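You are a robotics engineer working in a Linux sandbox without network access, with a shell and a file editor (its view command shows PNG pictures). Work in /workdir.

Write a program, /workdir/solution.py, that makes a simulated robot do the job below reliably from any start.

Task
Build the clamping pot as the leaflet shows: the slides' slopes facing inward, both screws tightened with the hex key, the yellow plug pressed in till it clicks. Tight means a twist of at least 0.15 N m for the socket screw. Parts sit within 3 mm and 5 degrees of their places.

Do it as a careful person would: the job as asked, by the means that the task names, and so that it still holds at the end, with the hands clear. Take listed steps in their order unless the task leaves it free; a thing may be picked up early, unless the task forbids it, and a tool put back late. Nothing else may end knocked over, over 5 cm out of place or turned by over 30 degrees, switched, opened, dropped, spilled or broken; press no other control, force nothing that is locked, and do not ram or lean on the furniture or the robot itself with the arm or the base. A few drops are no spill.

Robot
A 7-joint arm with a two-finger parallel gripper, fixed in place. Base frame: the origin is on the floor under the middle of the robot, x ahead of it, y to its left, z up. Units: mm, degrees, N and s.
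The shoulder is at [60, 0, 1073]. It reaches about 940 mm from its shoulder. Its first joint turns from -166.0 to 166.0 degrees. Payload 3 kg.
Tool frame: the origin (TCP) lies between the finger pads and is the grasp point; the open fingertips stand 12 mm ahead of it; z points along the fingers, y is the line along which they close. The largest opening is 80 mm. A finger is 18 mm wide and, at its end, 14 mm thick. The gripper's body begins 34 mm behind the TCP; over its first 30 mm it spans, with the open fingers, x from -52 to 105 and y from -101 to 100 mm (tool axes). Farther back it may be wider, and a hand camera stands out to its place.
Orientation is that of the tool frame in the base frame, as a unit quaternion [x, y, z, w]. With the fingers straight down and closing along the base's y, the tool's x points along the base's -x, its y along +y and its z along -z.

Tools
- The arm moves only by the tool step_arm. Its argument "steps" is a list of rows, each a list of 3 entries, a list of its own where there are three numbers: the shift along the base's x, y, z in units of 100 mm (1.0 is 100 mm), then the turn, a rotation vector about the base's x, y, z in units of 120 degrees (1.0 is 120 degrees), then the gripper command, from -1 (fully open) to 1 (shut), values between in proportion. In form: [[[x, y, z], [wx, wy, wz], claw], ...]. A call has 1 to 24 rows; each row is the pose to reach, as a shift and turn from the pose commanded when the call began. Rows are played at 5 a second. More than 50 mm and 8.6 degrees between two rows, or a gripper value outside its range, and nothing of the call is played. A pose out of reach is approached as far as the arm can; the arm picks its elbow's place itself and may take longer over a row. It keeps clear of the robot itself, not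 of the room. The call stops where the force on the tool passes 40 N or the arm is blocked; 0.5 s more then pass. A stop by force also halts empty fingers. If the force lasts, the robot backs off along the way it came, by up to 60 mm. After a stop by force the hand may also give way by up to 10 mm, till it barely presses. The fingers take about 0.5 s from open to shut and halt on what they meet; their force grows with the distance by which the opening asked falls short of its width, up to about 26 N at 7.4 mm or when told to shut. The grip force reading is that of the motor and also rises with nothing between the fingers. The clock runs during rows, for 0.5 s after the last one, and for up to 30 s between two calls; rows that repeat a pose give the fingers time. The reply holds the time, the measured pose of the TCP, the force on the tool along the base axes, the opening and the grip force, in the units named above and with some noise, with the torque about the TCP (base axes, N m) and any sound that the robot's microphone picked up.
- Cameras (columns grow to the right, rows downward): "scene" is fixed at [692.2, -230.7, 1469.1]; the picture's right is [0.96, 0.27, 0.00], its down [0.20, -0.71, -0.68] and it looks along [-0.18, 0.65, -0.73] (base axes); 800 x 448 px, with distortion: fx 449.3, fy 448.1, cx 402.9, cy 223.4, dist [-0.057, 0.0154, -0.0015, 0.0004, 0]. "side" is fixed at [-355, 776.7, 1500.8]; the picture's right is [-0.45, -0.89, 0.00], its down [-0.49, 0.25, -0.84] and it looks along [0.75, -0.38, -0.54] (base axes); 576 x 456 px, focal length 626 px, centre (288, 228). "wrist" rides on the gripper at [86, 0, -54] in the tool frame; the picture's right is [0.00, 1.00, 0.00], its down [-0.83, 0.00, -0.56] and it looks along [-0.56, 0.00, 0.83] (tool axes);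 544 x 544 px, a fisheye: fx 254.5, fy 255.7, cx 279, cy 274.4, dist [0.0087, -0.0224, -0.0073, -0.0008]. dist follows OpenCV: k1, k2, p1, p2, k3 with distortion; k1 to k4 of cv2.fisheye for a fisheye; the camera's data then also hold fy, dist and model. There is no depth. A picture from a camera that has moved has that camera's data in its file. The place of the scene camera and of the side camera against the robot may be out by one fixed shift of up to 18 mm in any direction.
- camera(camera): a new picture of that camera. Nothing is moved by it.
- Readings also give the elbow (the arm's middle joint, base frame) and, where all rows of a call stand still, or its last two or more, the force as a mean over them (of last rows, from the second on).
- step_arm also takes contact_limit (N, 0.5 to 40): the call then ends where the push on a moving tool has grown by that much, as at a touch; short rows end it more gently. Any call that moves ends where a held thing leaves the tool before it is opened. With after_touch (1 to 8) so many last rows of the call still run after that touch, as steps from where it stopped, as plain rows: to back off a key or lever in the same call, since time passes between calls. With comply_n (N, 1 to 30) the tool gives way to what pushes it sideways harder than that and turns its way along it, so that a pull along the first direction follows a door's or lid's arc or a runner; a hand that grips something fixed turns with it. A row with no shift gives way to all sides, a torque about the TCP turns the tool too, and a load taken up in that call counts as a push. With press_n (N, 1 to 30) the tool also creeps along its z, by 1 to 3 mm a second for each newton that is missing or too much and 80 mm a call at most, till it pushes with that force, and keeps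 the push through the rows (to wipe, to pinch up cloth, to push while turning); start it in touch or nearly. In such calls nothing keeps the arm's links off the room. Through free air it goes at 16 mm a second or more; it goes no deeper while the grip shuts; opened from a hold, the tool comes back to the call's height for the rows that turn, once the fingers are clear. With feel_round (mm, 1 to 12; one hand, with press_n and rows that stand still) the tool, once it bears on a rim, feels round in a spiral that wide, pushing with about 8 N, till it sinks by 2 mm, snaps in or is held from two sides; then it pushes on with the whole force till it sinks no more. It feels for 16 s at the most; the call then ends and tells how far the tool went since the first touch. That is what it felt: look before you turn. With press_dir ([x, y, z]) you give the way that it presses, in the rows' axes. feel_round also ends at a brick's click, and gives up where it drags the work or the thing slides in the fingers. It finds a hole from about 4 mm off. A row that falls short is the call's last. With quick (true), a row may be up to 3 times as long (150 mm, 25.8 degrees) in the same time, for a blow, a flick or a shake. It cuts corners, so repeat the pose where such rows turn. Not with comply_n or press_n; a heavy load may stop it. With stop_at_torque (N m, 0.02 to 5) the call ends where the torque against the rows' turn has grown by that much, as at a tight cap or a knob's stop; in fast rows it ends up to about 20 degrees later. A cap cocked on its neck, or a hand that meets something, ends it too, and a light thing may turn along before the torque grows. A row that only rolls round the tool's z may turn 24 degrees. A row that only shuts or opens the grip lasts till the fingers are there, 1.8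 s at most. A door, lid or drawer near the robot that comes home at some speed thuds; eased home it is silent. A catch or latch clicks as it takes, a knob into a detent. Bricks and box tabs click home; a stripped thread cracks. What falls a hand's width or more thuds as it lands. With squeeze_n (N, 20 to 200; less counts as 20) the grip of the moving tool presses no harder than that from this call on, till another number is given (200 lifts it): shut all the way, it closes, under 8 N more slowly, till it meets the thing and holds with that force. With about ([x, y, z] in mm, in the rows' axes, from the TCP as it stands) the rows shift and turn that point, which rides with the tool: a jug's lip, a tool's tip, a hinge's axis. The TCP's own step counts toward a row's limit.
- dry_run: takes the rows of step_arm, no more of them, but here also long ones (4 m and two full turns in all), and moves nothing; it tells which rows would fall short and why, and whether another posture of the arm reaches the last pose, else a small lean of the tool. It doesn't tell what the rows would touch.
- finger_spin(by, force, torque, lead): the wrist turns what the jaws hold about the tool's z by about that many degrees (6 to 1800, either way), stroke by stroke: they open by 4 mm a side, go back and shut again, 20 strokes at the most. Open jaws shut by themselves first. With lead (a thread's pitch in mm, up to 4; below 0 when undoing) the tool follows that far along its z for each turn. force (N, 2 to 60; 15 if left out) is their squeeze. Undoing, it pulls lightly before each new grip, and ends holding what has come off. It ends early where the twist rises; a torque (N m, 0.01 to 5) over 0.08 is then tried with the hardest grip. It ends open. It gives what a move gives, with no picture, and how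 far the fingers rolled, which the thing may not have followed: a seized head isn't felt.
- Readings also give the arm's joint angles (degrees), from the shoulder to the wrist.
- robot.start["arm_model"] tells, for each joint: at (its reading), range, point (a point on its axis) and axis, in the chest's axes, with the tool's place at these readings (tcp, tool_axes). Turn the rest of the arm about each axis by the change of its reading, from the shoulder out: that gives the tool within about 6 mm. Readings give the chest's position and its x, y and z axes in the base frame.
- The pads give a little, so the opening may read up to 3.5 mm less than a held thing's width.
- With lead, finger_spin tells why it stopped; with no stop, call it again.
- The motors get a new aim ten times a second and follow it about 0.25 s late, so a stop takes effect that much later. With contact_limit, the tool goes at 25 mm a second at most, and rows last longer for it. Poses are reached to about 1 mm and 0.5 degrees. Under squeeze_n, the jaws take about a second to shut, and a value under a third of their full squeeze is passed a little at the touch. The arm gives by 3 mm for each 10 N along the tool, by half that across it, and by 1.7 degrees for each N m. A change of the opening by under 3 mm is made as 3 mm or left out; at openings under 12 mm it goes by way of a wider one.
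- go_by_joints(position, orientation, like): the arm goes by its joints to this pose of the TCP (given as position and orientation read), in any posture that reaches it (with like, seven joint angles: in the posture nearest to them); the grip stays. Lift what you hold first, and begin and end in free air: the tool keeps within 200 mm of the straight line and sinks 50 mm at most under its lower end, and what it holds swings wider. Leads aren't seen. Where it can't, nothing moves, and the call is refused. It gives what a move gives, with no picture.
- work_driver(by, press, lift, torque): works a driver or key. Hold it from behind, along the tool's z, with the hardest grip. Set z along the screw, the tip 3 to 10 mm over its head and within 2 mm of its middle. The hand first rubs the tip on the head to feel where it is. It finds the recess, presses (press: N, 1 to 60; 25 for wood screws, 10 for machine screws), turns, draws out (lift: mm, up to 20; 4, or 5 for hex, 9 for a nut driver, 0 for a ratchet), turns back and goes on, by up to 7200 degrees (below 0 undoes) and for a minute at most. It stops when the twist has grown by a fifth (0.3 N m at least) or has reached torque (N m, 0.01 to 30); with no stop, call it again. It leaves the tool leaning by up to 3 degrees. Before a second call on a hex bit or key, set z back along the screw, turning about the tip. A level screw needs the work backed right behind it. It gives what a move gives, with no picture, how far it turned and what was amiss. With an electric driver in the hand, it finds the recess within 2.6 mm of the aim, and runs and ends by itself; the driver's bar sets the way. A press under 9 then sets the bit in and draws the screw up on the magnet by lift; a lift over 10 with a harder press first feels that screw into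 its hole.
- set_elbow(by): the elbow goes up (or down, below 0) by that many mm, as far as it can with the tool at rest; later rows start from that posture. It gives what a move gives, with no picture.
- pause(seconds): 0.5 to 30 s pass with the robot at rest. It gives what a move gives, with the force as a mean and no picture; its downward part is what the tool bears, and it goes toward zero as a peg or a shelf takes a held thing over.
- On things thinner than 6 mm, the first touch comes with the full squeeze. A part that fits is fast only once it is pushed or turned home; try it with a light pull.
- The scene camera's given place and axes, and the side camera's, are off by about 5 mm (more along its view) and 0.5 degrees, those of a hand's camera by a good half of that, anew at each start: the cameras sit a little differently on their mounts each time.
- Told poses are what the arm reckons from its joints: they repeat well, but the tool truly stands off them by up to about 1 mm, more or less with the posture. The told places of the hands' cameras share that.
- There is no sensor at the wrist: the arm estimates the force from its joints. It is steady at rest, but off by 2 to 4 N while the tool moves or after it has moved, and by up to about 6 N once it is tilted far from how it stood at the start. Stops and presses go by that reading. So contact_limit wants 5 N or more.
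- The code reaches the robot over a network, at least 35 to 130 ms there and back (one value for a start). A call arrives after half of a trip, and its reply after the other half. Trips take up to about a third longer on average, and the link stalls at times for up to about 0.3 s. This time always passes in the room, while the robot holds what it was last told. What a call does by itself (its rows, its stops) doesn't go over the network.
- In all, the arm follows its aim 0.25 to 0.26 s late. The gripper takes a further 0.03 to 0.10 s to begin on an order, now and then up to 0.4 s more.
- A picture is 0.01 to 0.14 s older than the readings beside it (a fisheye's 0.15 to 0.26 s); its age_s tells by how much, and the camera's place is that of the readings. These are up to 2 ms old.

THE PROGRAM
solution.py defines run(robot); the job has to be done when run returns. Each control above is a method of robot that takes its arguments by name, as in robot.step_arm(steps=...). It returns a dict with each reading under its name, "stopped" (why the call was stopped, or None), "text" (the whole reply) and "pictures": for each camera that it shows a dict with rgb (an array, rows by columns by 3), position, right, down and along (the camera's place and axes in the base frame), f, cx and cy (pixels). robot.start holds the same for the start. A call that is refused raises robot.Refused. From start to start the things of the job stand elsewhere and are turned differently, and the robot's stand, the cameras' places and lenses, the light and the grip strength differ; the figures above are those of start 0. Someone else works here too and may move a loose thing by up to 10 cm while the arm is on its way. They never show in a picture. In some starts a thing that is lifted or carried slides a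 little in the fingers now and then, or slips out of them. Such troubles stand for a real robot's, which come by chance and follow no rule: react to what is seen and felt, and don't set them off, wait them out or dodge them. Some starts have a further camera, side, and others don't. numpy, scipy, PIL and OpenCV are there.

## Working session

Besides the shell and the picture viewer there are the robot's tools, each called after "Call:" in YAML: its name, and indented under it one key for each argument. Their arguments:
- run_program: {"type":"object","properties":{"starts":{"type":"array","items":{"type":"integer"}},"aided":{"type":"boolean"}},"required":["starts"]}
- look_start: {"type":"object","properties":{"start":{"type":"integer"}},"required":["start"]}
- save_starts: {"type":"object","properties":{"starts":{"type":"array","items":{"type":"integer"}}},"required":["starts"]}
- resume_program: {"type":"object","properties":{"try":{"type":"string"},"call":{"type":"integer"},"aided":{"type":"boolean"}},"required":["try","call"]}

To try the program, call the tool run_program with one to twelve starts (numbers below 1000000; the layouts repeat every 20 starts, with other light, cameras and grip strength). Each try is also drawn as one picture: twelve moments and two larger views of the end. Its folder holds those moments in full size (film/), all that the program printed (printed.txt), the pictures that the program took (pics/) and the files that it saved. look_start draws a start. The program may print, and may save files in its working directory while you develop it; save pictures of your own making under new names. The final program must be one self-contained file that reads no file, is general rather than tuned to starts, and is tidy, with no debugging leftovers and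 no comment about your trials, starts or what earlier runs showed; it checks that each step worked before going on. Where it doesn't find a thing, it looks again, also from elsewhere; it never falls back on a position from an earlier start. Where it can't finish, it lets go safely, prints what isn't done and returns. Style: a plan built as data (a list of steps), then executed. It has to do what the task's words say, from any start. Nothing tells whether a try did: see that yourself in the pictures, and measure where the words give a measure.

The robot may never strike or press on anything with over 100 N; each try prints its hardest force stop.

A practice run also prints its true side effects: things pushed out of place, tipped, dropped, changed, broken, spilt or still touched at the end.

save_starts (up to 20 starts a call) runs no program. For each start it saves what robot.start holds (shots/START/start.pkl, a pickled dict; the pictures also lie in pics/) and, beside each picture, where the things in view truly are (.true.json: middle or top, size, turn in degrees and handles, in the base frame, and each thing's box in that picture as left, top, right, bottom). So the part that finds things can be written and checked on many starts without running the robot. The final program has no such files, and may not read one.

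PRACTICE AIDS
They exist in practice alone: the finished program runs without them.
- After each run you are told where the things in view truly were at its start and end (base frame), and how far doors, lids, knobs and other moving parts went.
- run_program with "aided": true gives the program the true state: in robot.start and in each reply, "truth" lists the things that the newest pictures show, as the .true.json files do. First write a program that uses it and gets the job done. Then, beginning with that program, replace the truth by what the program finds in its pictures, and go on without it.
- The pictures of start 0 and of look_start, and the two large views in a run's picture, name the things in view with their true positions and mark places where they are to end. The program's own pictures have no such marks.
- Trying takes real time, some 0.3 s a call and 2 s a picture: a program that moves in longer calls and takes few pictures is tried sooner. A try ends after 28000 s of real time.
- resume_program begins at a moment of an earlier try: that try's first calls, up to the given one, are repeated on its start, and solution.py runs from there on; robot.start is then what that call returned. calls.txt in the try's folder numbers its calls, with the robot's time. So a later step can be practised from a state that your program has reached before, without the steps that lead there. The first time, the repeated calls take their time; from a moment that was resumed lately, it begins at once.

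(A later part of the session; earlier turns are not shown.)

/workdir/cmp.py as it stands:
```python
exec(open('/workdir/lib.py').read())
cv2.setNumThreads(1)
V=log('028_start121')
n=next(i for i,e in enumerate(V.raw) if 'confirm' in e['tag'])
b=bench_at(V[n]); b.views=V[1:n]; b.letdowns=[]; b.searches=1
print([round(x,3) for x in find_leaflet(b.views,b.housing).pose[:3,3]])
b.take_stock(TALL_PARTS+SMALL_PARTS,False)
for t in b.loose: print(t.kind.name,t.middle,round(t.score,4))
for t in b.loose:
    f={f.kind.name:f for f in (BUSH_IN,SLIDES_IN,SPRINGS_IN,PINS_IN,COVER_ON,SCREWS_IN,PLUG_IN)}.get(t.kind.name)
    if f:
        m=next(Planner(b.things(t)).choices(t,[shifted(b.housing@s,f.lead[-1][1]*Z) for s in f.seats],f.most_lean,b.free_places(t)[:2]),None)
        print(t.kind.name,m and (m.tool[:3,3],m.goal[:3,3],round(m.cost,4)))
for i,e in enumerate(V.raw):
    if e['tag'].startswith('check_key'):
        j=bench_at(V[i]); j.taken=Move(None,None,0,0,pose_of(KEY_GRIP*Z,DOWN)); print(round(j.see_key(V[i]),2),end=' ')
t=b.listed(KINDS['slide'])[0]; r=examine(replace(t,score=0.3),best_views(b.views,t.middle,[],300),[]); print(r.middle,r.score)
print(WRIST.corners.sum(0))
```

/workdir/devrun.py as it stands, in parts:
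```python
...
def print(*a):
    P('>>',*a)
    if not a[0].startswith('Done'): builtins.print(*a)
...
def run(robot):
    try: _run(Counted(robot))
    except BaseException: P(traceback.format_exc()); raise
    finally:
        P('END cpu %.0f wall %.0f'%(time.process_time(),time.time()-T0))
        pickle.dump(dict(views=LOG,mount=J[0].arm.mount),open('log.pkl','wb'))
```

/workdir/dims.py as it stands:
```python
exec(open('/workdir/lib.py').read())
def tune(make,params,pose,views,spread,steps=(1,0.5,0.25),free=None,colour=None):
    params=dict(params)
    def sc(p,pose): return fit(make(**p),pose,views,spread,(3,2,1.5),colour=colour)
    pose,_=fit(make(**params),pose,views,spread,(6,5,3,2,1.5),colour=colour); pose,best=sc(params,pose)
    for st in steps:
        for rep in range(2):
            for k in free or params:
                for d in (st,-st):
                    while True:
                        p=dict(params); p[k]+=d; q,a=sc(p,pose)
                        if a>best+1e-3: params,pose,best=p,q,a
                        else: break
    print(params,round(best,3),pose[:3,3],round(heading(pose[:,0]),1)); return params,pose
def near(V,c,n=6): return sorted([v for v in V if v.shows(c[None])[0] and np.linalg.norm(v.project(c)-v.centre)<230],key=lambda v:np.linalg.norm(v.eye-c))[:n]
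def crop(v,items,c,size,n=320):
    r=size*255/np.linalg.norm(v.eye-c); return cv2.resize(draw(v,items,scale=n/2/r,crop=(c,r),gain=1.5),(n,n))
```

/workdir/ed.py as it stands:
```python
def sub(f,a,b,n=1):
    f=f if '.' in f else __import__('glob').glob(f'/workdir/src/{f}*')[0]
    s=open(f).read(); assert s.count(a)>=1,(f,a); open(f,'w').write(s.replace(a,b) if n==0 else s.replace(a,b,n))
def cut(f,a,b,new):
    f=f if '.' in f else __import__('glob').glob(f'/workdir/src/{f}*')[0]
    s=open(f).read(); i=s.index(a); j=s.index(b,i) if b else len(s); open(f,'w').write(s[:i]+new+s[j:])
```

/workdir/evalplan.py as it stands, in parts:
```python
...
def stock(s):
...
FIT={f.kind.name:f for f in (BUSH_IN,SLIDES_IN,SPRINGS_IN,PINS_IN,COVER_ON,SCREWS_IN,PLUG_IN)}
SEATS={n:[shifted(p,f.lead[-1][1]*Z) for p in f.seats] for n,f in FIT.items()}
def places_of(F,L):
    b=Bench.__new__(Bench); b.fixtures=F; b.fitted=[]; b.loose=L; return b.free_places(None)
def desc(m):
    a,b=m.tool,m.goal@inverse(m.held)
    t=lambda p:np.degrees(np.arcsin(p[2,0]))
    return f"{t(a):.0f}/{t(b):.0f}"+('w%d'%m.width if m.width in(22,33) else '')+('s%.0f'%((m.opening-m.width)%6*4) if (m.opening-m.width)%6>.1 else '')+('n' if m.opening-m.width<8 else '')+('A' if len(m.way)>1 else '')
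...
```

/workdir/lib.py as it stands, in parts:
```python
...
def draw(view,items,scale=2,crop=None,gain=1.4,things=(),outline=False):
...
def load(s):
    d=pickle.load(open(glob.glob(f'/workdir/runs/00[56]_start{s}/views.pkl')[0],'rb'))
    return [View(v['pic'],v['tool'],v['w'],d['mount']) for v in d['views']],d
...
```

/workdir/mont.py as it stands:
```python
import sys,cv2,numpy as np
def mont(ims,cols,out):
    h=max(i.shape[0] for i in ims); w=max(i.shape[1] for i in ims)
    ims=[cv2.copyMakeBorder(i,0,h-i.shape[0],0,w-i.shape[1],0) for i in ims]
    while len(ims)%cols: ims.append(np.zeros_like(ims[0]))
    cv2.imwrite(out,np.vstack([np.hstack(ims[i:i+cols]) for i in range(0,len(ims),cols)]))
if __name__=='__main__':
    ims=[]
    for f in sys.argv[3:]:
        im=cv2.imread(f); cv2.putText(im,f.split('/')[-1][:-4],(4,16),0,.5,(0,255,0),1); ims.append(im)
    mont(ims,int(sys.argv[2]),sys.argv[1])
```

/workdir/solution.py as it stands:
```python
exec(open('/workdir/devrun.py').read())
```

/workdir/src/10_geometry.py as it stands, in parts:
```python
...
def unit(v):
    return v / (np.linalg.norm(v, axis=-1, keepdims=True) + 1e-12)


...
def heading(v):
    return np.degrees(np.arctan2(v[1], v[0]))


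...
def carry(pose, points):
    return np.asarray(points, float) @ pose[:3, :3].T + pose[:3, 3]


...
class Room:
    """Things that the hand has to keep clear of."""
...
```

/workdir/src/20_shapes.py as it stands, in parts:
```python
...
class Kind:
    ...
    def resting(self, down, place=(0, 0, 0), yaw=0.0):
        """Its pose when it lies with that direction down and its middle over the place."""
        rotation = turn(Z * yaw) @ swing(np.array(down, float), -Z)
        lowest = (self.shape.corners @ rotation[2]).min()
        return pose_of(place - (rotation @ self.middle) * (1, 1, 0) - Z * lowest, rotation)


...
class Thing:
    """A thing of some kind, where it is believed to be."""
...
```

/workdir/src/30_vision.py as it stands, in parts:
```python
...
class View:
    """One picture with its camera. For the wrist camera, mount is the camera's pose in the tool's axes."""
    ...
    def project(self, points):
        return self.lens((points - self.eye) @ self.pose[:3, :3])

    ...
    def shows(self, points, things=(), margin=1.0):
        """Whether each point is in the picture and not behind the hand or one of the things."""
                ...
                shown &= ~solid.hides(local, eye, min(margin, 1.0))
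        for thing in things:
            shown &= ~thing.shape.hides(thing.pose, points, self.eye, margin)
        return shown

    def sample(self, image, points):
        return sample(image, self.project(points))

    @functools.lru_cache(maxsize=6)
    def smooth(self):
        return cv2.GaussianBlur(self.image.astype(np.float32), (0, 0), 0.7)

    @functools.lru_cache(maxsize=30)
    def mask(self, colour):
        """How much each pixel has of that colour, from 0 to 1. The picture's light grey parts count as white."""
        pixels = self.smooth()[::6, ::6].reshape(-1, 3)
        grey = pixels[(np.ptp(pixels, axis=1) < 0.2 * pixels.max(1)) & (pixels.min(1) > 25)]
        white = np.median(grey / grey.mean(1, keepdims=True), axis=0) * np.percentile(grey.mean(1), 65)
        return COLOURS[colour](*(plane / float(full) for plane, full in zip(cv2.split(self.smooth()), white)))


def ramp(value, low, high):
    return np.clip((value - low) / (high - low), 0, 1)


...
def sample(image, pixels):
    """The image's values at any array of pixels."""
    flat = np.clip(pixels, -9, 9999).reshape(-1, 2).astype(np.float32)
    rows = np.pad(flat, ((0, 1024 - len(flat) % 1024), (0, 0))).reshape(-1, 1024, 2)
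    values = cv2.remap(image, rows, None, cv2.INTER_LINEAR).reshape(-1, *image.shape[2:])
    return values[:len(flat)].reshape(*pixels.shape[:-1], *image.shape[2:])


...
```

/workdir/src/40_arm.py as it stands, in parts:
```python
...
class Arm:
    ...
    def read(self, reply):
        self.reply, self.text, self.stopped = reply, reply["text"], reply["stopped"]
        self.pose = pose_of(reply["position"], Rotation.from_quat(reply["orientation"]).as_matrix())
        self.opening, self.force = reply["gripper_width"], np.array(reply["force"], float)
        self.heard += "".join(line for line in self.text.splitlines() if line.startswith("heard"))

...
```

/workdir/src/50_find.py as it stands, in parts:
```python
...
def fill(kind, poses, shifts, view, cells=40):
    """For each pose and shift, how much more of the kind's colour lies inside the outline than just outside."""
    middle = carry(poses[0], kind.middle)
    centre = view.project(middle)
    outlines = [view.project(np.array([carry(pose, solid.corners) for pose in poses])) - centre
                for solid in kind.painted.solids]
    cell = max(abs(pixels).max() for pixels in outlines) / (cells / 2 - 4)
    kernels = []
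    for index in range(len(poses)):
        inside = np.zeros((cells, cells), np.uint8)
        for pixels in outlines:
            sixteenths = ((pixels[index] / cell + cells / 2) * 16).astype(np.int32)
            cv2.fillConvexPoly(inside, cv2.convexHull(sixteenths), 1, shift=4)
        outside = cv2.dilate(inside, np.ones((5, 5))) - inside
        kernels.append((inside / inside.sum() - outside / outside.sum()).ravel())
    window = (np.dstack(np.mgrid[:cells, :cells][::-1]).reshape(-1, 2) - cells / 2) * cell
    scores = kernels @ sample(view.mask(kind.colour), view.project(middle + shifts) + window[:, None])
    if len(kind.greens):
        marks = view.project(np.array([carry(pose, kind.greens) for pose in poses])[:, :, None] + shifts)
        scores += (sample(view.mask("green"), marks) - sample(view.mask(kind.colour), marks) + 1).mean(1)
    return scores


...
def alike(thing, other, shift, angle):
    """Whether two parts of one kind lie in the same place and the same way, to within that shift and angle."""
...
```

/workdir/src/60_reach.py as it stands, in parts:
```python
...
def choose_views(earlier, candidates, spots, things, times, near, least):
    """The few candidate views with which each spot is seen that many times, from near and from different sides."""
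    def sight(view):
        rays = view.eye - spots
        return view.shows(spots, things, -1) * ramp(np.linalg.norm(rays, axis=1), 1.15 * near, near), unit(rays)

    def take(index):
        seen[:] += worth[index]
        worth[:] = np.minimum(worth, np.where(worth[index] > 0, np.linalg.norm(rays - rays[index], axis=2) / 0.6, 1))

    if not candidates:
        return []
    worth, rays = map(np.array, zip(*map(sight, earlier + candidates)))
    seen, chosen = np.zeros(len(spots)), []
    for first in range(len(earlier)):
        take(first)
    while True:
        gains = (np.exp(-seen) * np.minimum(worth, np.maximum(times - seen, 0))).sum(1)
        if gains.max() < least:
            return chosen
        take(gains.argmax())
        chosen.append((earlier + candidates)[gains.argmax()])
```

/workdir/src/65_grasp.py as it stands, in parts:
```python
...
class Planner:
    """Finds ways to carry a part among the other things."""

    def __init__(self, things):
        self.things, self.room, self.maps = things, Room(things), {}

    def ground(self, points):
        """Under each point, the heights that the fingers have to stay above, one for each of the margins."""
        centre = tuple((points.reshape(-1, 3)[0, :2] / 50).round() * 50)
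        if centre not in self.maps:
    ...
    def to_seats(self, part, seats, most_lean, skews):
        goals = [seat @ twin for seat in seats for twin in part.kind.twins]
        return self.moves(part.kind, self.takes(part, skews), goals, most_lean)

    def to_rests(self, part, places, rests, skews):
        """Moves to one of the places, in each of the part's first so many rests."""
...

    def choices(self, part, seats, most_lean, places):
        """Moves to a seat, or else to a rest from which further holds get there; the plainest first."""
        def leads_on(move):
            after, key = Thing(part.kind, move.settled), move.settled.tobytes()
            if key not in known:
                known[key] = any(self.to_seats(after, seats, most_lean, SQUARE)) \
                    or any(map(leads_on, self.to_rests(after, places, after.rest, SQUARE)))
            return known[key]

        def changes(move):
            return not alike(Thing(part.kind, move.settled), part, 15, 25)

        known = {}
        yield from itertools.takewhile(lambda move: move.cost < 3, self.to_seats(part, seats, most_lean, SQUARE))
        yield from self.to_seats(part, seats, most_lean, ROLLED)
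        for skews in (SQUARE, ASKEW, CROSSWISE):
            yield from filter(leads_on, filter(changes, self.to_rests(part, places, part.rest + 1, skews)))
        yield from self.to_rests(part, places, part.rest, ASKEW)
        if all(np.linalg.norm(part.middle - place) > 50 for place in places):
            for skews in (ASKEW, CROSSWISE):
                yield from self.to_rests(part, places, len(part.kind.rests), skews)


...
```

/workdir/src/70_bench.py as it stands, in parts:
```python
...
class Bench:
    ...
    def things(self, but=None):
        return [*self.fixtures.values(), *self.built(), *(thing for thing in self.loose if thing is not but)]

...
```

```bash
cd /workdir && for d in runs/029_*; do echo "$d $(stat -c %y $d/dev.txt | cut -c12-19) $(tail -1 $d/dev.txt | cut -c1-130)"; done; cat runs/029_*/printed.txt | cut -c1-200; dmesg 2>/dev/null | tail -5; grep -h END runs/028*/dev.txt
```

```text
runs/029_start123 14:07:30 [1359 c926 #220] confirm screw [454.6, 335.5, 744.2] 0 0.89 [-0.2, 0.3, 0.3] lean 82 [0.7, 0.3, 0.4]
runs/029_start124 15:08:31 [1459 c889 #200]    see 0.84 [-0.4, 0.5, 0.7, 0.0, 0.0, 0.1]
runs/029_start125 14:56:25 [1258 c668 #151]    see 0.85 [-0.2, -0.3, 0.4, 0.0, 0.0, 0.1]
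runs/029_start126 15:09:29 [1409 c800 #194]    see 0.83 [-0.4, 0.2, 0.5, -0.0, 0.0, -0.1]
runs/029_start127 15:09:28 [1363 c764 #177]    see 0.90 [-0.4, 0.5, 0.0, 0.0, 0.0, 0.3]
runs/029_start128 15:09:29 [1396 c754 #169]    see 0.90 [0.5, 0.4, 0.1, -0.0, 0.0, 0.1]
runs/029_start130 15:09:29 [1364 c680 #154]    see 0.89 [-0.1, 0.1, 0.6, -0.0, -0.0, 0.0]
runs/029_start131 14:54:06 [1201 c660 #150]    see 0.83 [0.1, -0.5, 0.5, 0.0, -0.0, 0.0]
runs/029_start132 15:09:29 [1410 c823 #196]    see 0.87 [-0.1, -0.8, 0.7, 0.0, 0.0, -0.1]
runs/029_start133 15:09:29 [1376 c693 #157]    see 0.84 [0.4, -0.2, 0.6, 0.0, -0.0, 0.2]
runs/029_start134 15:09:29 [1387 c771 #186]    see 0.88 [-0.3, -0.2, 0.1, 0.0, 0.0, -0.0]
runs/029_start138 14:50:53 [1233 c681 #155]    see 0.89 [0.3, -0.5, 0.5, -0.0, -0.0, -0.2]
Mishap: stopped in row 4: the held thing left the tool; the commanded pose is now the measured one.
Mishap: the slide slipped out.
Mishap: the camera lost sight of the pin.
Mishap: no pin could be taken.
Mishap: the slide slipped out.
Mishap: stopped in row 4: the held thing left the tool; the commanded pose is now the measured one.
Mishap: the fingers did not close on the spring.
Mishap: the fingers did not close on the spring.
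Mishap: the fingers did not close on the spring.
Mishap: the fingers did not close on the spring.
Mishap: the fingers did not close on the spring.
Mishap: the fingers did not close on the spring.
Mishap: the fingers did not close on the spring.
Mishap: the fingers did not close on the spring.
Mishap: the fingers did not close on the spring.
Mishap: the fingers did not close on the spring.
Mishap: the cover slipped out.
Mishap: the cover slipped out.
Mishap: the slide slipped out.
Mishap: the screw is not in its seat.
Mishap: no slide could be taken.
Mishap: the slide slipped out.
Mishap: the fingers met something beside the bush.
Mishap: the slide slipped out.
Mishap: the camera lost sight of the screw.
[1628 c822 #189] END cpu 99 wall 1944
[1624 c830 #180] END cpu 102 wall 1923
[1962 c877 #195] END cpu 88 wall 2500
[1964 c967 #218] END cpu 114 wall 2398
[1602 c786 #175] END cpu 97 wall 1970
[1504 c738 #168] END cpu 73 wall 1843
[1534 c792 #173] END cpu 97 wall 1948
[1554 c809 #178] END cpu 82 wall 1892
[1424 c728 #164] END cpu 71 wall 1814
[1784 c1006 #231] END cpu 139 wall 2174
[1449 c779 #175] END cpu 83 wall 1780
[1374 c708 #162] END cpu 68 wall 1715
```

```bash
cd /workdir && tail -25 runs/029_start123/dev.txt | cut -c1-190; ls -la --time-style=full-iso runs/029_start130/pics/*wrist.png | tail -14 | awk '{print $7,$9}' | cut -c1-8,19-; cat evaldrop.py | head -50
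```

```text
[1234 c839 #201]    close_on pin 0.64 [-0.6, 0.6, -0.0] [0.0, 0.0, 0.0] False
[1241 c841 #201]   closed to 7.0
[1241 c841 #201] took w 7.0 7.0 [-0.2, 0.0, 0.2]
[1246 c845 #201]   held pin true-believed(tool) [0.5, -0.4, -1.4] tilt 0 180 w 7.0
[1246 c845 #202]    see 0.81 [-0.4, 0.3, -0.0, 0.0, -0.0, 0.0]
[1250 c847 #202] let go at [-32.3, -32.1, 19.4] F [3.5, -0.6, 2.3] w 7.0
[1262 c859 #205]    fit_part pin 0.66 [-0.4, -0.1, 0.7] [-1.0, 1.0, -0.0] ('true', [0.4, 0.6, 0.4], 0)
[1262 c859 #205] >> Done: put the pins into the green holes.
[1272 c868 #208] confirm cover [691.8, 387.8, 779.4] 0 0.79 [-0.2, 0.2, -0.0] lean 0 [0.4, -1.0, 0.7]
[1272 c869 #208] move -0/-0 -> -0/-0 w 54 66.0 cost 0.5  ways 1
[1278 c873 #209]    close_on cover 0.74 [0.5, 0.2, 0.0] [-0.0, -0.0, 0.0] False
[1284 c875 #209]   closed to 52.1
[1284 c875 #209] took w 52.1 52.1 [-0.3, 0.0, 0.6]
[1289 c879 #209]   held cover true-believed(tool) [-0.4, -0.1, -0.9] tilt 0 0 w 52.1
[1289 c879 #210]    see 0.93 [-0.4, -0.3, 0.1, -0.0, 0.0, -0.0]
[1293 c881 #210] let go at [-0.2, -0.7, 0.9] F [0.4, -0.3, -1.4] w 52.1
[1306 c893 #213]    fit_part cover 0.77 [-0.4, -0.3, 0.5] [0.0, -0.0, 0.0] ('true', [-0.2, -0.2, 1.1], 0)
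[1306 c893 #213] >> Done: put the cover on the pins.
[1317 c902 #216] confirm screw [590.8, 137.7, 744.0] 0 0.83 [-0.3, 0.2, 0.3] lean 82 [0.5, 0.1, 0.7]
[1317 c903 #216] move 2/0 -> 2/-0 w 13 25.0 cost 0.4 stage ways 1
[1328 c907 #217]    close_on screw 0.71 [0.1, 0.0, -0.0] [-0.0, -0.0, 1.0] False
[1334 c909 #217]   closed to 12.3
[1334 c909 #217] took w 12.3 12.3 [0.1, 0.0, 0.5]
[1343 c914 #217] let go at [83.5, -187.2, -39.6] F [-0.1, -1.1, 1.9] w 11.8
[1359 c926 #220] confirm screw [454.6, 335.5, 744.2] 0 0.89 [-0.2, 0.3, 0.3] lean 82 [0.7, 0.3, 0.4]
00:00:00 runs/029_start130/pics/669_wrist.png
00:00:00 runs/029_start130/pics/672_wrist.png
00:00:00 runs/029_start130/pics/675_wrist.png
00:00:00 runs/029_start130/pics/678_wrist.png
00:00:00 runs/029_start130/pics/681_wrist.png
00:00:00 runs/029_start130/pics/684_wrist.png
00:00:00 runs/029_start130/pics/689_wrist.png
00:00:00 runs/029_start130/pics/696_wrist.png
00:00:00 runs/029_start130/pics/703_wrist.png
00:00:00 runs/029_start130/pics/710_wrist.png
00:00:00 runs/029_start130/pics/717_wrist.png
00:00:00 runs/029_start130/pics/724_wrist.png
00:00:00 runs/029_start130/pics/731_wrist.png
00:00:00 runs/029_start130/pics/738_wrist.png
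exec(open('evalplan.py').read().split("if __name__")[0])
ORDER=list(SEATS)
def case(i):
    rng=np.random.default_rng(i); s=i%20; F,L=stock(s); H=F['housing'].pose
    n=rng.choice(['slide','slide','slide','spring','spring','pin','pin','screw','screw','bush','plug']); k=KINDS[n]; fitted=[]
    for m in ORDER[:ORDER.index(n)]:
        L=[t for t in L if t.kind.name!=m]; fitted+=[Thing(KINDS[m],H@p) for p in FIT[m].seats]
    own=[t for t in L if t.kind is k]
    if not own: return None
    src=own[rng.integers(len(own))]; L.remove(src)
    if n=='plug': L=[t for t in L if t.kind.name!='key']+[Thing(KINDS['key'],F['tray'].pose@KEY_BACK.seats[0])]
    allt=[*F.values(),*fitted,*L]; sup=[t for t in allt if t.kind.name in('bench','housing','tray','mat','cover')]; R=Room(allt)
    for _ in range(200):
        p=src.middle+(H[:3,3]-src.middle)*rng.uniform(0,1)+rng.normal(0,25,3); p[2]=0
        hs=heights(sup,grid(p,5,5)); 
        if np.ptp(hs)>1: continue
        p[2]=hs.max(); r=rng.integers(len(k.rests))
        if n in('pin','screw') and rng.random()<.9: r=1 if n=='pin' else 0
        pose=k.resting(k.rests[r][0],p,rng.uniform(0,360))
        if R.clearance(k.shape,shifted(pose,0.6*Z),Z,1)>0.2: break
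    else: return None
    return s,n,F,fitted,L,Thing(k,pose)
def one(i):
    c=case(i)
    if not c: return f'{i} skip'
    s,n,F,fitted,L,part=c; H=F['housing'].pose; k=part.kind; t0=time.time(); where=carry(inverse(H),part.middle).round(); r=part.rest
    P=Planner([*F.values(),*fitted,*L]); places=places_of(F,fitted+L)[:2]; txt=''; free=[H@p for p in SEATS[n]]
    m=next(P.choices(part,free,FIT[n].most_lean,places),None)
    txt='FAIL' if not m else ('seat ' if m.settled is None else f'>{Thing(k,m.settled).rest} ')+desc(m)+' c%.0f'%m.cost
    return f'{i} L{s} {n} r{r} {where} {txt} {time.time()-t0:.0f}s'
if __name__=='__main__':
  with Pool(2) as p:
    for l in p.imap(one,eval(sys.argv[1])): print(l,flush=True)
```

```bash
cd /workdir && grep -n "screw" runs/029_start123/dev.txt | head; cat > dbg.py <<'E'
exec(open('evalplan.py').read().split("if __name__")[0])
import resource
F,L=stock(3); H=F['housing'].pose; print(H[:3,3],heading(H[:,0]),[(t.kind.name,t.middle) for t in L if t.kind.name=='screw'])
k=KINDS['screw']; fitted=[]
for m in ['bush','slide','spring','pin','cover']:
    L=[t for t in L if t.kind.name!=m]; fitted+=[Thing(KINDS[m],H@p) for p in FIT[m].seats]
L.remove(min([t for t in L if t.kind is k],key=lambda t:np.linalg.norm(t.middle-(590,137,744))))
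places=places_of(F,fitted+L)[:2]; print(places)
for yaw in range(0,360,30):
    part=Thing(k,k.resting(k.rests[0][0],np.array([454.6,335.5,H[2,3]-44.5]),yaw)); t0=time.time()
    P=Planner([*F.values(),*fitted,*L]); free=[H@p for p in SEATS['screw']]
    m=next(P.choices(part,free,55,places),None)
    print(yaw,m and (desc(m),m.settled is not None and (Thing(k,m.settled).middle,heading(m.settled[:,2])),round(m.cost,1)),'%.0fs'%(time.time()-t0),resource.getrusage(0).ru_maxrss//1024,'MB',flush=True)
E
(ulimit -v 3000000; timeout 500 python3 dbg.py)
```

```text
192:[1317 c902 #216] confirm screw [590.8, 137.7, 744.0] 0 0.83 [-0.3, 0.2, 0.3] lean 82 [0.5, 0.1, 0.7]
194:[1328 c907 #217]    close_on screw 0.71 [0.1, 0.0, -0.0] [-0.0, -0.0, 1.0] False
198:[1359 c926 #220] confirm screw [454.6, 335.5, 744.2] 0 0.89 [-0.2, 0.3, 0.3] lean 82 [0.7, 0.3, 0.4]
[527.66 510.66 783.87] 134.6454457133436 [('screw', array([589.18, 137.53, 744.29])), ('screw', array([718.07, 281.58, 744.7 ]))]
[array([454.95, 335.12, 739.37]), array([339.28, 485.86, 739.37])]
0 ('32/-50', False, np.float64(4.8)) 2s 120 MB
30 ('32/-50', False, np.float64(4.8)) 2s 138 MB
60 ('32/-50', False, np.float64(4.8)) 2s 153 MB
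90 ('32/-50', False, np.float64(4.8)) 2s 167 MB
120 ('2/2', (array([339.28, 485.86, 744.98]), np.float64(90.0)), np.float64(0.5)) 6s 195 MB
150 ('42/-40', False, np.float64(4.7)) 2s 195 MB
180 ('32/-50', False, np.float64(5.0)) 2s 195 MB
210 ('-2/-2', (array([339.28, 485.86, 744.98]), np.float64(-90.00000000000001)), np.float64(0.4)) 5s 195 MB
240 ('-32/50s7', False, np.float64(8.2)) 1s 195 MB
270 ('-32/50n', False, np.float64(5.6)) 1s 195 MB
300 ('32/-50', False, np.float64(5.2)) 2s 197 MB
330 ('32/-50', False, np.float64(4.9)) 2s 212 MB
```

```bash
cd /workdir && python3 - <<'E'
from ed import *
cut('65','''    def choices(self''','''        yield from self.to_rests(part, places, part.rest, ASKEW)''','''    def leads_on(self, part, seats, most_lean, places):
        """Whether plain holds get the part into a seat, at once or by way of handier rests."""
        key = part.pose.tobytes()
        if key not in self.verdicts:
            rests = (Thing(part.kind, move.settled) for move in self.to_rests(part, places, part.rest, SQUARE))
            self.verdicts[key] = (any(self.to_seats(part, seats, most_lean, SQUARE))
                                  or any(self.leads_on(after, seats, most_lean, places) for after in rests))
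        return self.verdicts[key]

    def choices(self, part, seats, most_lean, places):
        """Moves to a seat, or else to a rest from which further holds get there; the plainest first."""
        yield from itertools.takewhile(lambda move: move.cost < 3, self.to_seats(part, seats, most_lean, SQUARE))
        yield from self.to_seats(part, seats, most_lean, ROLLED)
        for skews in (SQUARE, ASKEW, CROSSWISE):
            for move in self.to_rests(part, places, part.rest + 1, skews):
                after = Thing(part.kind, move.settled)
                if not alike(after, part, 15, 25) and self.leads_on(after, seats, most_lean, places):
                    yield move
''')
sub('65','''        self.things, self.room, self.maps = things, Room(things), {}
''','''        self.things, self.room, self.maps, self.verdicts = things, Room(things), {}, {}
''')
sub('65','''    """Finds ways to carry a part among the other things."""''','''    """Finds ways to carry one part among the other things."""''')
sub('50','''    if len(kind.greens):
        marks = view.project(np.array([carry(pose, kind.greens) for pose in poses])[:, :, None] + shifts)
        scores += (sample(view.mask("green"), marks) - sample(view.mask(kind.colour), marks) + 1).mean(1)
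''','''    for score, pose in zip(scores, poses) if len(kind.greens) else ():
        marks = view.project(carry(pose, kind.greens)[:, None] + shifts)
        score += (sample(view.mask("green"), marks) - sample(view.mask(kind.colour), marks) + 1).mean(0)
''')
sub('50','''    scores = kernels @ sample(view.mask(kind.colour), view.project(middle + shifts) + window[:, None])
''','''    windows = np.float32(view.project(middle + shifts)) + np.float32(window[:, None])
    scores = np.float32(kernels) @ sample(view.mask(kind.colour), windows)
''')
sub('30','''.reshape(-1, 2).astype(np.float32)''','''.reshape(-1, 2).astype(np.float32, copy=False)''')
sub('60','''        return view.shows(spots, things, -1) * ramp(np.linalg.norm(rays, axis=1), 1.15 * near, near), unit(rays)
''','''        shown = view.shows(spots, things, -1) * ramp(np.linalg.norm(rays, axis=1), 1.15 * near, near)
        return np.float32(shown), np.float32(unit(rays))
''')
sub('60','''        seen[:] += worth[index]
        worth[:] = np.minimum(worth, np.where(worth[index] > 0, np.linalg.norm(rays - rays[index], axis=2) / 0.6, 1))
''','''        for spot in np.flatnonzero(worth[index]):
            seen[spot] += worth[index, spot]
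            apart = np.linalg.norm(rays[:, spot] - rays[index, spot], axis=1)
            worth[:, spot] = np.minimum(worth[:, spot], apart / 0.6)
''')
sub('60','''seen, chosen = np.zeros(len(spots)), []''','''seen, chosen = np.zeros(len(spots), np.float32), []''')
sub('60','''        for spot in np.flatnonzero(worth[index]):
            seen[spot] += worth[index, spot]
            apart = np.linalg.norm(rays[:, spot] - rays[index, spot], axis=1)
            worth[:, spot] = np.minimum(worth[:, spot], apart / 0.6)
''','''        for k in np.flatnonzero(worth[index]):
            seen[k] += worth[index, k]
            worth[:, k] = np.minimum(worth[:, k], np.linalg.norm(rays[:, k] - rays[index, k], axis=1) / 0.6)
''')
E
timeout 560 python3 mem.py; python3 cmp.py > /tmp/new.txt 2>&1; diff /tmp/old.txt /tmp/new.txt && echo same
```

```text
python                 rss/shared (12, 7) peak 12  traced now/peak 0/0 MB
np cv2                 rss/shared (43, 26) peak 43  traced now/peak 0/0 MB
scipy                  rss/shared (78, 41) peak 78  traced now/peak 0/0 MB
src                    rss/shared (86, 44) peak 86  traced now/peak 0/0 MB
views                  rss/shared (117, 46) peak 117  traced now/peak 20/21 MB
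kit_guesses            rss/shared (155, 50) peak 184  traced now/peak 40/75 MB
find_housing           rss/shared (164, 50) peak 210  traced now/peak 47/94 MB
fixtures               rss/shared (204, 51) peak 210  traced now/peak 78/90 MB
scan 90                rss/shared (204, 51) peak 210  traced now/peak 78/90 MB
scan 250               rss/shared (213, 51) peak 225  traced now/peak 78/111 MB
stock cover            rss/shared (232, 52) peak 232  traced now/peak 78/94 MB
stock key              rss/shared (232, 52) peak 232  traced now/peak 78/90 MB
stock plug             rss/shared (248, 52) peak 248  traced now/peak 78/105 MB
stock bush             rss/shared (251, 52) peak 251  traced now/peak 78/105 MB
stock slide            rss/shared (251, 52) peak 251  traced now/peak 78/105 MB
stock spring           rss/shared (229, 52) peak 251  traced now/peak 78/105 MB
stock screw            rss/shared (219, 52) peak 251  traced now/peak 78/105 MB
stock pin              rss/shared (219, 52) peak 277  traced now/peak 78/129 MB
plan cover             rss/shared (249, 52) peak 277  traced now/peak 78/113 MB
plan plug              rss/shared (263, 52) peak 280  traced now/peak 79/123 MB
plan bush              rss/shared (279, 52) peak 293  traced now/peak 79/143 MB
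plan slide             rss/shared (279, 52) peak 293  traced now/peak 82/114 MB
plan slide             rss/shared (279, 52) peak 293  traced now/peak 82/114 MB
plan slide             rss/shared (279, 52) peak 293  traced now/peak 82/123 MB
plan slide             rss/shared (279, 52) peak 293  traced now/peak 82/123 MB
plan spring            rss/shared (279, 52) peak 293  traced now/peak 83/120 MB
plan spring            rss/shared (279, 52) peak 293  traced now/peak 83/118 MB
plan spring            rss/shared (279, 52) peak 293  traced now/peak 83/121 MB
plan spring            rss/shared (279, 52) peak 293  traced now/peak 83/118 MB
plan screw             rss/shared (280, 52) peak 293  traced now/peak 83/123 MB
plan screw             rss/shared (278, 52) peak 293  traced now/peak 84/129 MB
plan pin               rss/shared (278, 52) peak 293  traced now/peak 84/117 MB
plan pin               rss/shared (279, 52) peak 293  traced now/peak 84/110 MB
examine slide          rss/shared (311, 52) peak 311  traced now/peak 85/165 MB
examine key            rss/shared (311, 52) peak 311  traced now/peak 85/123 MB
examine cover          rss/shared (311, 52) peak 311  traced now/peak 85/123 MB
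gc                     rss/shared (311, 52) peak 311  traced now/peak 85/85 MB
same
```

```bash
cd /workdir && python3 - <<'E'
from ed import *
sub('30','maxsize=6','maxsize=4'); sub('30','maxsize=30','maxsize=12')
sub('50','''    kernels = []
    for index in range(len(poses)):
''','''    kernels = np.zeros((len(poses), cells * cells), np.float32)
    for index in range(len(poses)):
''')
sub('50','''kernels.append((inside / inside.sum() - outside / outside.sum()).ravel())''','''kernels[index] = (inside / inside.sum() - outside / outside.sum()).ravel()''')
sub('50','np.float32(kernels) @','kernels @')
sub('devrun.py','''P('END cpu %.0f wall %.0f'%(time.process_time(),time.time()-T0))''','''P('END cpu %.0f wall %.0f peak MB %d'%(time.process_time(),time.time()-T0,__import__('resource').getrusage(0).ru_maxrss//1024))''')
E
sed -i 's/^tracemalloc.start()/pass/' mem.py; time timeout 560 python3 mem.py | cut -c1-55 | awk 'NR%3==0'; time python3 cmp.py > /tmp/new.txt 2>&1; diff /tmp/old.txt /tmp/new.txt && echo same; grep -n -B2 -A8 "did not close on the spring" runs/029_*/dev.txt | cut -c10-190 | head -70
```

```text
scipy                  rss/shared (78, 41) peak 78  tra
kit_guesses            rss/shared (144, 50) peak 176  t
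scan 90                rss/shared (168, 51) peak 199  t
stock key              rss/shared (191, 52) peak 199  t
stock slide            rss/shared (180, 52) peak 207  t
stock pin              rss/shared (179, 52) peak 238  t
plan bush              rss/shared (240, 52) peak 254  t
plan slide             rss/shared (240, 52) peak 254  t
plan spring            rss/shared (240, 52) peak 254  t
plan screw             rss/shared (240, 52) peak 254  t
plan pin               rss/shared (241, 52) peak 254  t
examine cover          rss/shared (224, 52) peak 254  t
same
start124/dev.txt-94-[706 c470 #120]    close_on spring 0.21 [-0.2, -0.4, 0.1] [0.0, 0.0, 0.0] False
start124/dev.txt-95-[713 c472 #120]   closed to 23.7
start124/dev.txt:96:[715 c474 #120] >> Mishap: the fingers did not close on the spring.
start124/dev.txt-97-[716 c475 #120] >> Done: free the hand.
start124/dev.txt-98-[727 c485 #123] confirm spring [384.9, 598.9, 758.8] 0 0.61 [0.7, -0.1, 0.0] lean 90 [-0.6, 0.2, 1.2]
start124/dev.txt-99-[727 c486 #123] move 0/0 -> 0/0 w 16 28.0 cost 1.4  ways 1
start124/dev.txt-100-[736 c491 #124]    close_on spring 0.66 [-0.0, 0.5, 0.0] [0.0, 0.0, 0.0] False
start124/dev.txt-101-[742 c493 #124]   closed to 14.8
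start124/dev.txt-102-[742 c493 #124] took w 14.8 14.8 [-0.1, 0.0, 0.2]
start124/dev.txt-103-[746 c497 #124]   held spring true-believed(tool) [-0.6, -0.4, -1.6] tilt 90 90 w 14.8
start124/dev.txt-104-[746 c497 #125]    see 0.89 [-0.0, -0.3, -0.5, 0.0, 0.0, -0.0]

start124/dev.txt-110-[793 c527 #131]    close_on spring 0.22 [-0.2, -0.6, 0.1] [-0.0, -0.0, -0.0] False
start124/dev.txt-111-[799 c529 #131]   closed to 23.7
start124/dev.txt:112:[802 c531 #131] >> Mishap: the fingers did not close on the spring.
start124/dev.txt-113-[803 c532 #131] >> Done: free the hand.
start124/dev.txt-114-[813 c539 #133] confirm spring [489.4, 705.5, 754.7] 0 0.77 [0.0, -0.0, 0.1] lean 90 [1.6, 0.6, 5.3]
start124/dev.txt-115-[813 c540 #133] move -22/-0 -> 5/0 w 20.5 32.5 cost 1.9 stage ways 1
start124/dev.txt-116-[825 c545 #134]    close_on spring 0.20 [-0.1, -0.2, 0.1] [0.0, 0.0, 0.0] False
start124/dev.txt-117-[832 c547 #134]   closed to 23.7
start124/dev.txt:118:[834 c549 #134] >> Mishap: the fingers did not close on the spring.
start124/dev.txt-119-[835 c550 #134] >> Done: free the hand.
start124/dev.txt-120-[846 c557 #136] confirm spring [489.4, 705.4, 754.7] 0 0.76 [0.3, -0.0, 0.1] lean 90 [1.3, 0.6, 5.1]
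start124/dev.txt-121-[846 c558 #136] move -22/-0 -> 5/0 w 20.5 32.5 cost 1.8 stage ways 1
start124/dev.txt-122-[858 c563 #137]    close_on spring 0.24 [-0.1, -0.5, 0.0] [-0.0, -0.0, -0.0] False
start124/dev.txt-123-[864 c565 #137]   closed to 23.7
start124/dev.txt:124:[867 c567 #137] >> Mishap: the fingers did not close on the spring.
start124/dev.txt-125-[868 c568 #137] >> Done: free the hand.
start124/dev.txt-126-[879 c575 #139] confirm spring [489.7, 705.4, 754.9] 0 0.81 [0.1, -0.1, 0.1] lean 90 [1.3, 0.6, 5.0]
start124/dev.txt-127-[879 c576 #139] move -22/-0 -> 5/-0 w 20.5 32.5 cost 1.8 stage ways 1
start124/dev.txt-128-[892 c581 #140]    close_on spring 0.17 [-0.1, -0.0, 0.1] [-0.0, -0.0, -0.0] False
start124/dev.txt-129-[899 c583 #140]   closed to 23.9
start124/dev.txt:130:[901 c585 #140] >> Mishap: the fingers did not close on the spring.
start124/dev.txt-131-[903 c586 #140] >> Done: free the hand.
start124/dev.txt-132-[913 c593 #142] confirm spring [489.7, 705.4, 755.0] 0 0.78 [0.1, 0.3, 0.1] lean 90 [1.2, 0.4, 5.0]
start124/dev.txt-133-[913 c594 #142] move -22/-0 -> 5/0 w 20.5 32.5 cost 1.8 stage ways 1
start124/dev.txt-134-[926 c599 #143]    close_on spring 0.22 [-0.3, -0.5, 0.1] [-0.0, 0.0, -0.0] False
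start124/dev.txt-135-[932 c601 #143]   closed to 23.9
start124/dev.txt:136:[935 c603 #143] >> Mishap: the fingers did not close on the spring.
start124/dev.txt-137-[936 c604 #143] >> Done: free the hand.
start124/dev.txt-138-[946 c611 #145] confirm spring [489.8, 705.6, 755.0] 0 0.76 [0.1, -0.2, 0.1] lean 90 [1.1, 0.6, 4.8]
start124/dev.txt-139-[946 c612 #145] move -22/0 -> -10/-0 w 20.5 32.5 cost 1.9 stage ways 1
start124/dev.txt-140-[961 c617 #146]    close_on spring 0.25 [-0.1, -0.1, 0.1] [0.0, -0.0, 0.0] False
start124/dev.txt-141-[967 c619 #146]   closed to 23.9
start124/dev.txt:142:[970 c621 #146] >> Mishap: the fingers did not close on the spring.
start124/dev.txt-143-[971 c622 #146] >> Done: free the hand.
start124/dev.txt-144-[981 c629 #148] confirm spring [489.9, 705.4, 755.2] 0 0.76 [0.0, 0.0, 0.1] lean 90 [1.0, 0.5, 4.7]
start124/dev.txt-145-[981 c630 #148] move -22/0 -> -10/-0 w 20.5 32.5 cost 1.9 stage ways 1
start124/dev.txt-146-[996 c635 #149]    close_on spring 0.22 [-0.1, -0.3, 0.1] [0.0, -0.0, 0.0] False
start124/dev.txt-147-[1002 c637 #149]   closed to 23.9
start124/dev.txt:148:[1005 c639 #149] >> Mishap: the fingers did not close on the spring.
start124/dev.txt-149-[1006 c640 #149] >> Done: free the hand.
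start124/dev.txt-150-[1016 c647 #151] confirm spring [490.0, 705.5, 755.3] 0 0.74 [-0.1, -0.2, 0.1] lean 91 [1.2, 0.7, 4.6]
start124/dev.txt-151-[1016 c648 #151] move -22/1 -> -10/-0 w 20.5 32.5 cost 1.9 stage ways 1
start124/dev.txt-152-[1031 c653 #152]    close_on spring 0.20 [-0.2, -0.4, 0.1] [-0.0, 0.0, -0.0] False
start124/dev.txt-153-[1037 c655 #152]   closed to 23.9
start124/dev.txt:154:[1040 c657 #152] >> Mishap: the fingers did not close on the spring.
start124/dev.txt-155-[1041 c658 #152] >> Done: free the hand.
start124/dev.txt-156-[1052 c666 #154] confirm spring [489.8, 705.3, 755.4] 0 0.74 [-0.0, 0.2, -0.1] lean 91 [1.2, 0.5, 4.7]
start124/dev.txt-157-[1052 c667 #154] move -22/1 -> 5/0 w 20.5 32.5 cost 1.9 stage ways 1
start124/dev.txt-158-[1067 c672 #155]    close_on spring 0.26 [-0.2, -0.7, 0.1] [0.0, -0.0, 0.0] False
start124/dev.txt-159-[1073 c674 #155]   closed to 23.9
start124/dev.txt:160:[1076 c676 #155] >> Mishap: the fingers did not close on the spring.
start124/dev.txt-161-[1077 c677 #155] >> Done: free the hand.
start124/dev.txt-162-[1088 c685 #157] confirm spring [489.8, 705.5, 755.3] 0 0.73 [0.3, 0.0, 0.2] lean 91 [0.8, 0.4, 4.5]
start124/dev.txt-163-[1088 c686 #157] move -22/1 -> -10/-0 w 20.5 32.5 cost 1.9 stage ways 1
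start124/dev.txt-164-[1104 c691 #158]    close_on spring 0.22 [-0.3, -0.3, 0.1] [0.0, -0.0, 0.0] False
start124/dev.txt-165-[1110 c693 #158]   closed to 20.0
start124/dev.txt-166-[1110 c693 #158] took w 20.0 20.0 [1.0, 0.0, 0.6]
start124/dev.txt-167-[1118 c698 #158] let go at [-40.5, 144.3, -35.4] F [-0.3, -1.0, 0.2] w 20.0
real	1m2.722s
user	1m6.637s
sys	0m0.328s

real	0m51.714s
user	0m54.470s
sys	0m0.260s
```

```bash
cd /workdir && head -1 runs/029_start124/dev.txt | cut -c1-200; grep -n "survey\|spring" runs/029_start124/dev.txt | sed -n 1,26p | cut -c1-190; cat > dbg.py <<'E'
exec(open('lib.py').read())
files=sorted(glob.glob('runs/029_start124/pics/*_wrist.png'),key=lambda f:int(f.split('/')[-1].split('_')[0]))[1:]
ims=[]
for i in (131,132,133,134,135,136):
    p=json.load(open(files[i][:-3]+'json')); p['rgb']=cv2.imread(files[i])[...,::-1].copy(); v=View(p)
    ims.append(draw(v,[],scale=3,crop=(np.array([489.4,705.5,757]),85),gain=1.6)); print(i,v.eye-(489.4,705.5,757))
cv2.imwrite('/tmp/a.png',np.vstack([np.hstack(ims[:3]),np.hstack(ims[3:])]))
E
python3 dbg.py
```

```text
[80 c55 #20] survey 6 cov0:78 key0:70 plu0:92 bus0:59 sli0:78 sli0:76 sli0:73 sli0:68 spr0:74 spr0:73 spr0:69 spr0:66 scr2:82 scr2:78 pin0:69 pin0:59
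1:[80 c55 #20] survey 6 cov0:78 key0:70 plu0:92 bus0:59 sli0:78 sli0:76 sli0:73 sli0:68 spr0:74 spr0:73 spr0:69 spr0:66 scr2:82 scr2:78 pin0:69 pin0:59
23:[258 c163 #49] survey 6 cov0:75 key0:57 plu0:88 sli0:75 sli0:74 sli0:71 sli0:71 spr0:72 spr0:66 spr0:62 spr0:61 scr2:83 scr2:82 pin0:71 pin0:57
61:[521 c346 #93] survey 6 cov0:76 key0:63 plu0:91 sli0:79 spr0:71 spr0:70 spr0:67 spr0:64 scr2:82 scr2:77 pin0:70 pin0:62
73:[595 c393 #104] confirm spring [455.6, 670.2, 758.8] 0 0.65 [0.1, -0.2, -0.3] lean 90 [0.3, 0.0, 1.5]
75:[604 c399 #105]    close_on spring 0.61 [-0.0, 0.3, 0.0] [0.0, 0.0, 0.0] False
78:[616 c405 #105]   held spring true-believed(tool) [-1.5, 0.3, -1.3] tilt 90 90 w 14.8
81:[636 c421 #109]    fit_part spring 0.78 [1.0, 0.4, 0.4] [3.0, -1.0, 1.0] ('true', [1.0, -0.1, 1.5], 90)
82:[646 c430 #112] confirm spring [420.3, 634.4, 758.7] 0 0.62 [-0.4, 0.3, 0.1] lean 90 [0.1, 0.3, 1.2]
84:[652 c435 #113]    close_on spring 0.65 [0.4, 0.2, 0.0] [0.0, 0.0, -0.0] False
87:[664 c441 #113]   held spring true-believed(tool) [-0.5, -0.4, -1.3] tilt 91 90 w 14.8
90:[685 c457 #117]    fit_part spring 0.85 [-1.1, -0.7, -0.1] [-1.0, -1.0, -0.0] ('true', [0.1, -0.9, 1.5], 90)
92:[695 c464 #119] confirm spring [490.6, 706.1, 758.9] 0 0.81 [-0.8, -0.8, -4.3] lean 89 [1.2, 0.7, 5.4]
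94:[706 c470 #120]    close_on spring 0.21 [-0.2, -0.4, 0.1] [0.0, 0.0, 0.0] False
96:[715 c474 #120] >> Mishap: the fingers did not close on the spring.
98:[727 c485 #123] confirm spring [384.9, 598.9, 758.8] 0 0.61 [0.7, -0.1, 0.0] lean 90 [-0.6, 0.2, 1.2]
100:[736 c491 #124]    close_on spring 0.66 [-0.0, 0.5, 0.0] [0.0, 0.0, 0.0] False
103:[746 c497 #124]   held spring true-believed(tool) [-0.6, -0.4, -1.6] tilt 90 90 w 14.8
106:[768 c513 #128]    fit_part spring 0.74 [0.5, -2.2, 0.3] [0.0, 0.0, 0.0] ('true', [0.7, -1.6, 1.5], 90)
108:[782 c521 #130] confirm spring [489.8, 705.3, 754.6] 0 0.80 [-0.4, 0.2, 0.0] lean 89 [1.6, 0.5, 5.3]
110:[793 c527 #131]    close_on spring 0.22 [-0.2, -0.6, 0.1] [-0.0, -0.0, -0.0] False
112:[802 c531 #131] >> Mishap: the fingers did not close on the spring.
114:[813 c539 #133] confirm spring [489.4, 705.5, 754.7] 0 0.77 [0.0, -0.0, 0.1] lean 90 [1.6, 0.6, 5.3]
116:[825 c545 #134]    close_on spring 0.20 [-0.1, -0.2, 0.1] [0.0, 0.0, 0.0] False
118:[834 c549 #134] >> Mishap: the fingers did not close on the spring.
120:[846 c557 #136] confirm spring [489.4, 705.4, 754.7] 0 0.76 [0.3, -0.0, 0.1] lean 90 [1.3, 0.6, 5.1]
122:[858 c563 #137]    close_on spring 0.24 [-0.1, -0.5, 0.0] [-0.0, -0.0, -0.0] False
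131 [ 29.1   4.9 110.2]
132 [ 17.1  23.8 110.6]
133 [-72.  -74.1  67.7]
134 [ 28.1   4.7 110.3]
135 [ 16.9  23.8 110.7]
136 [-72.3 -74.2  68.9]
```

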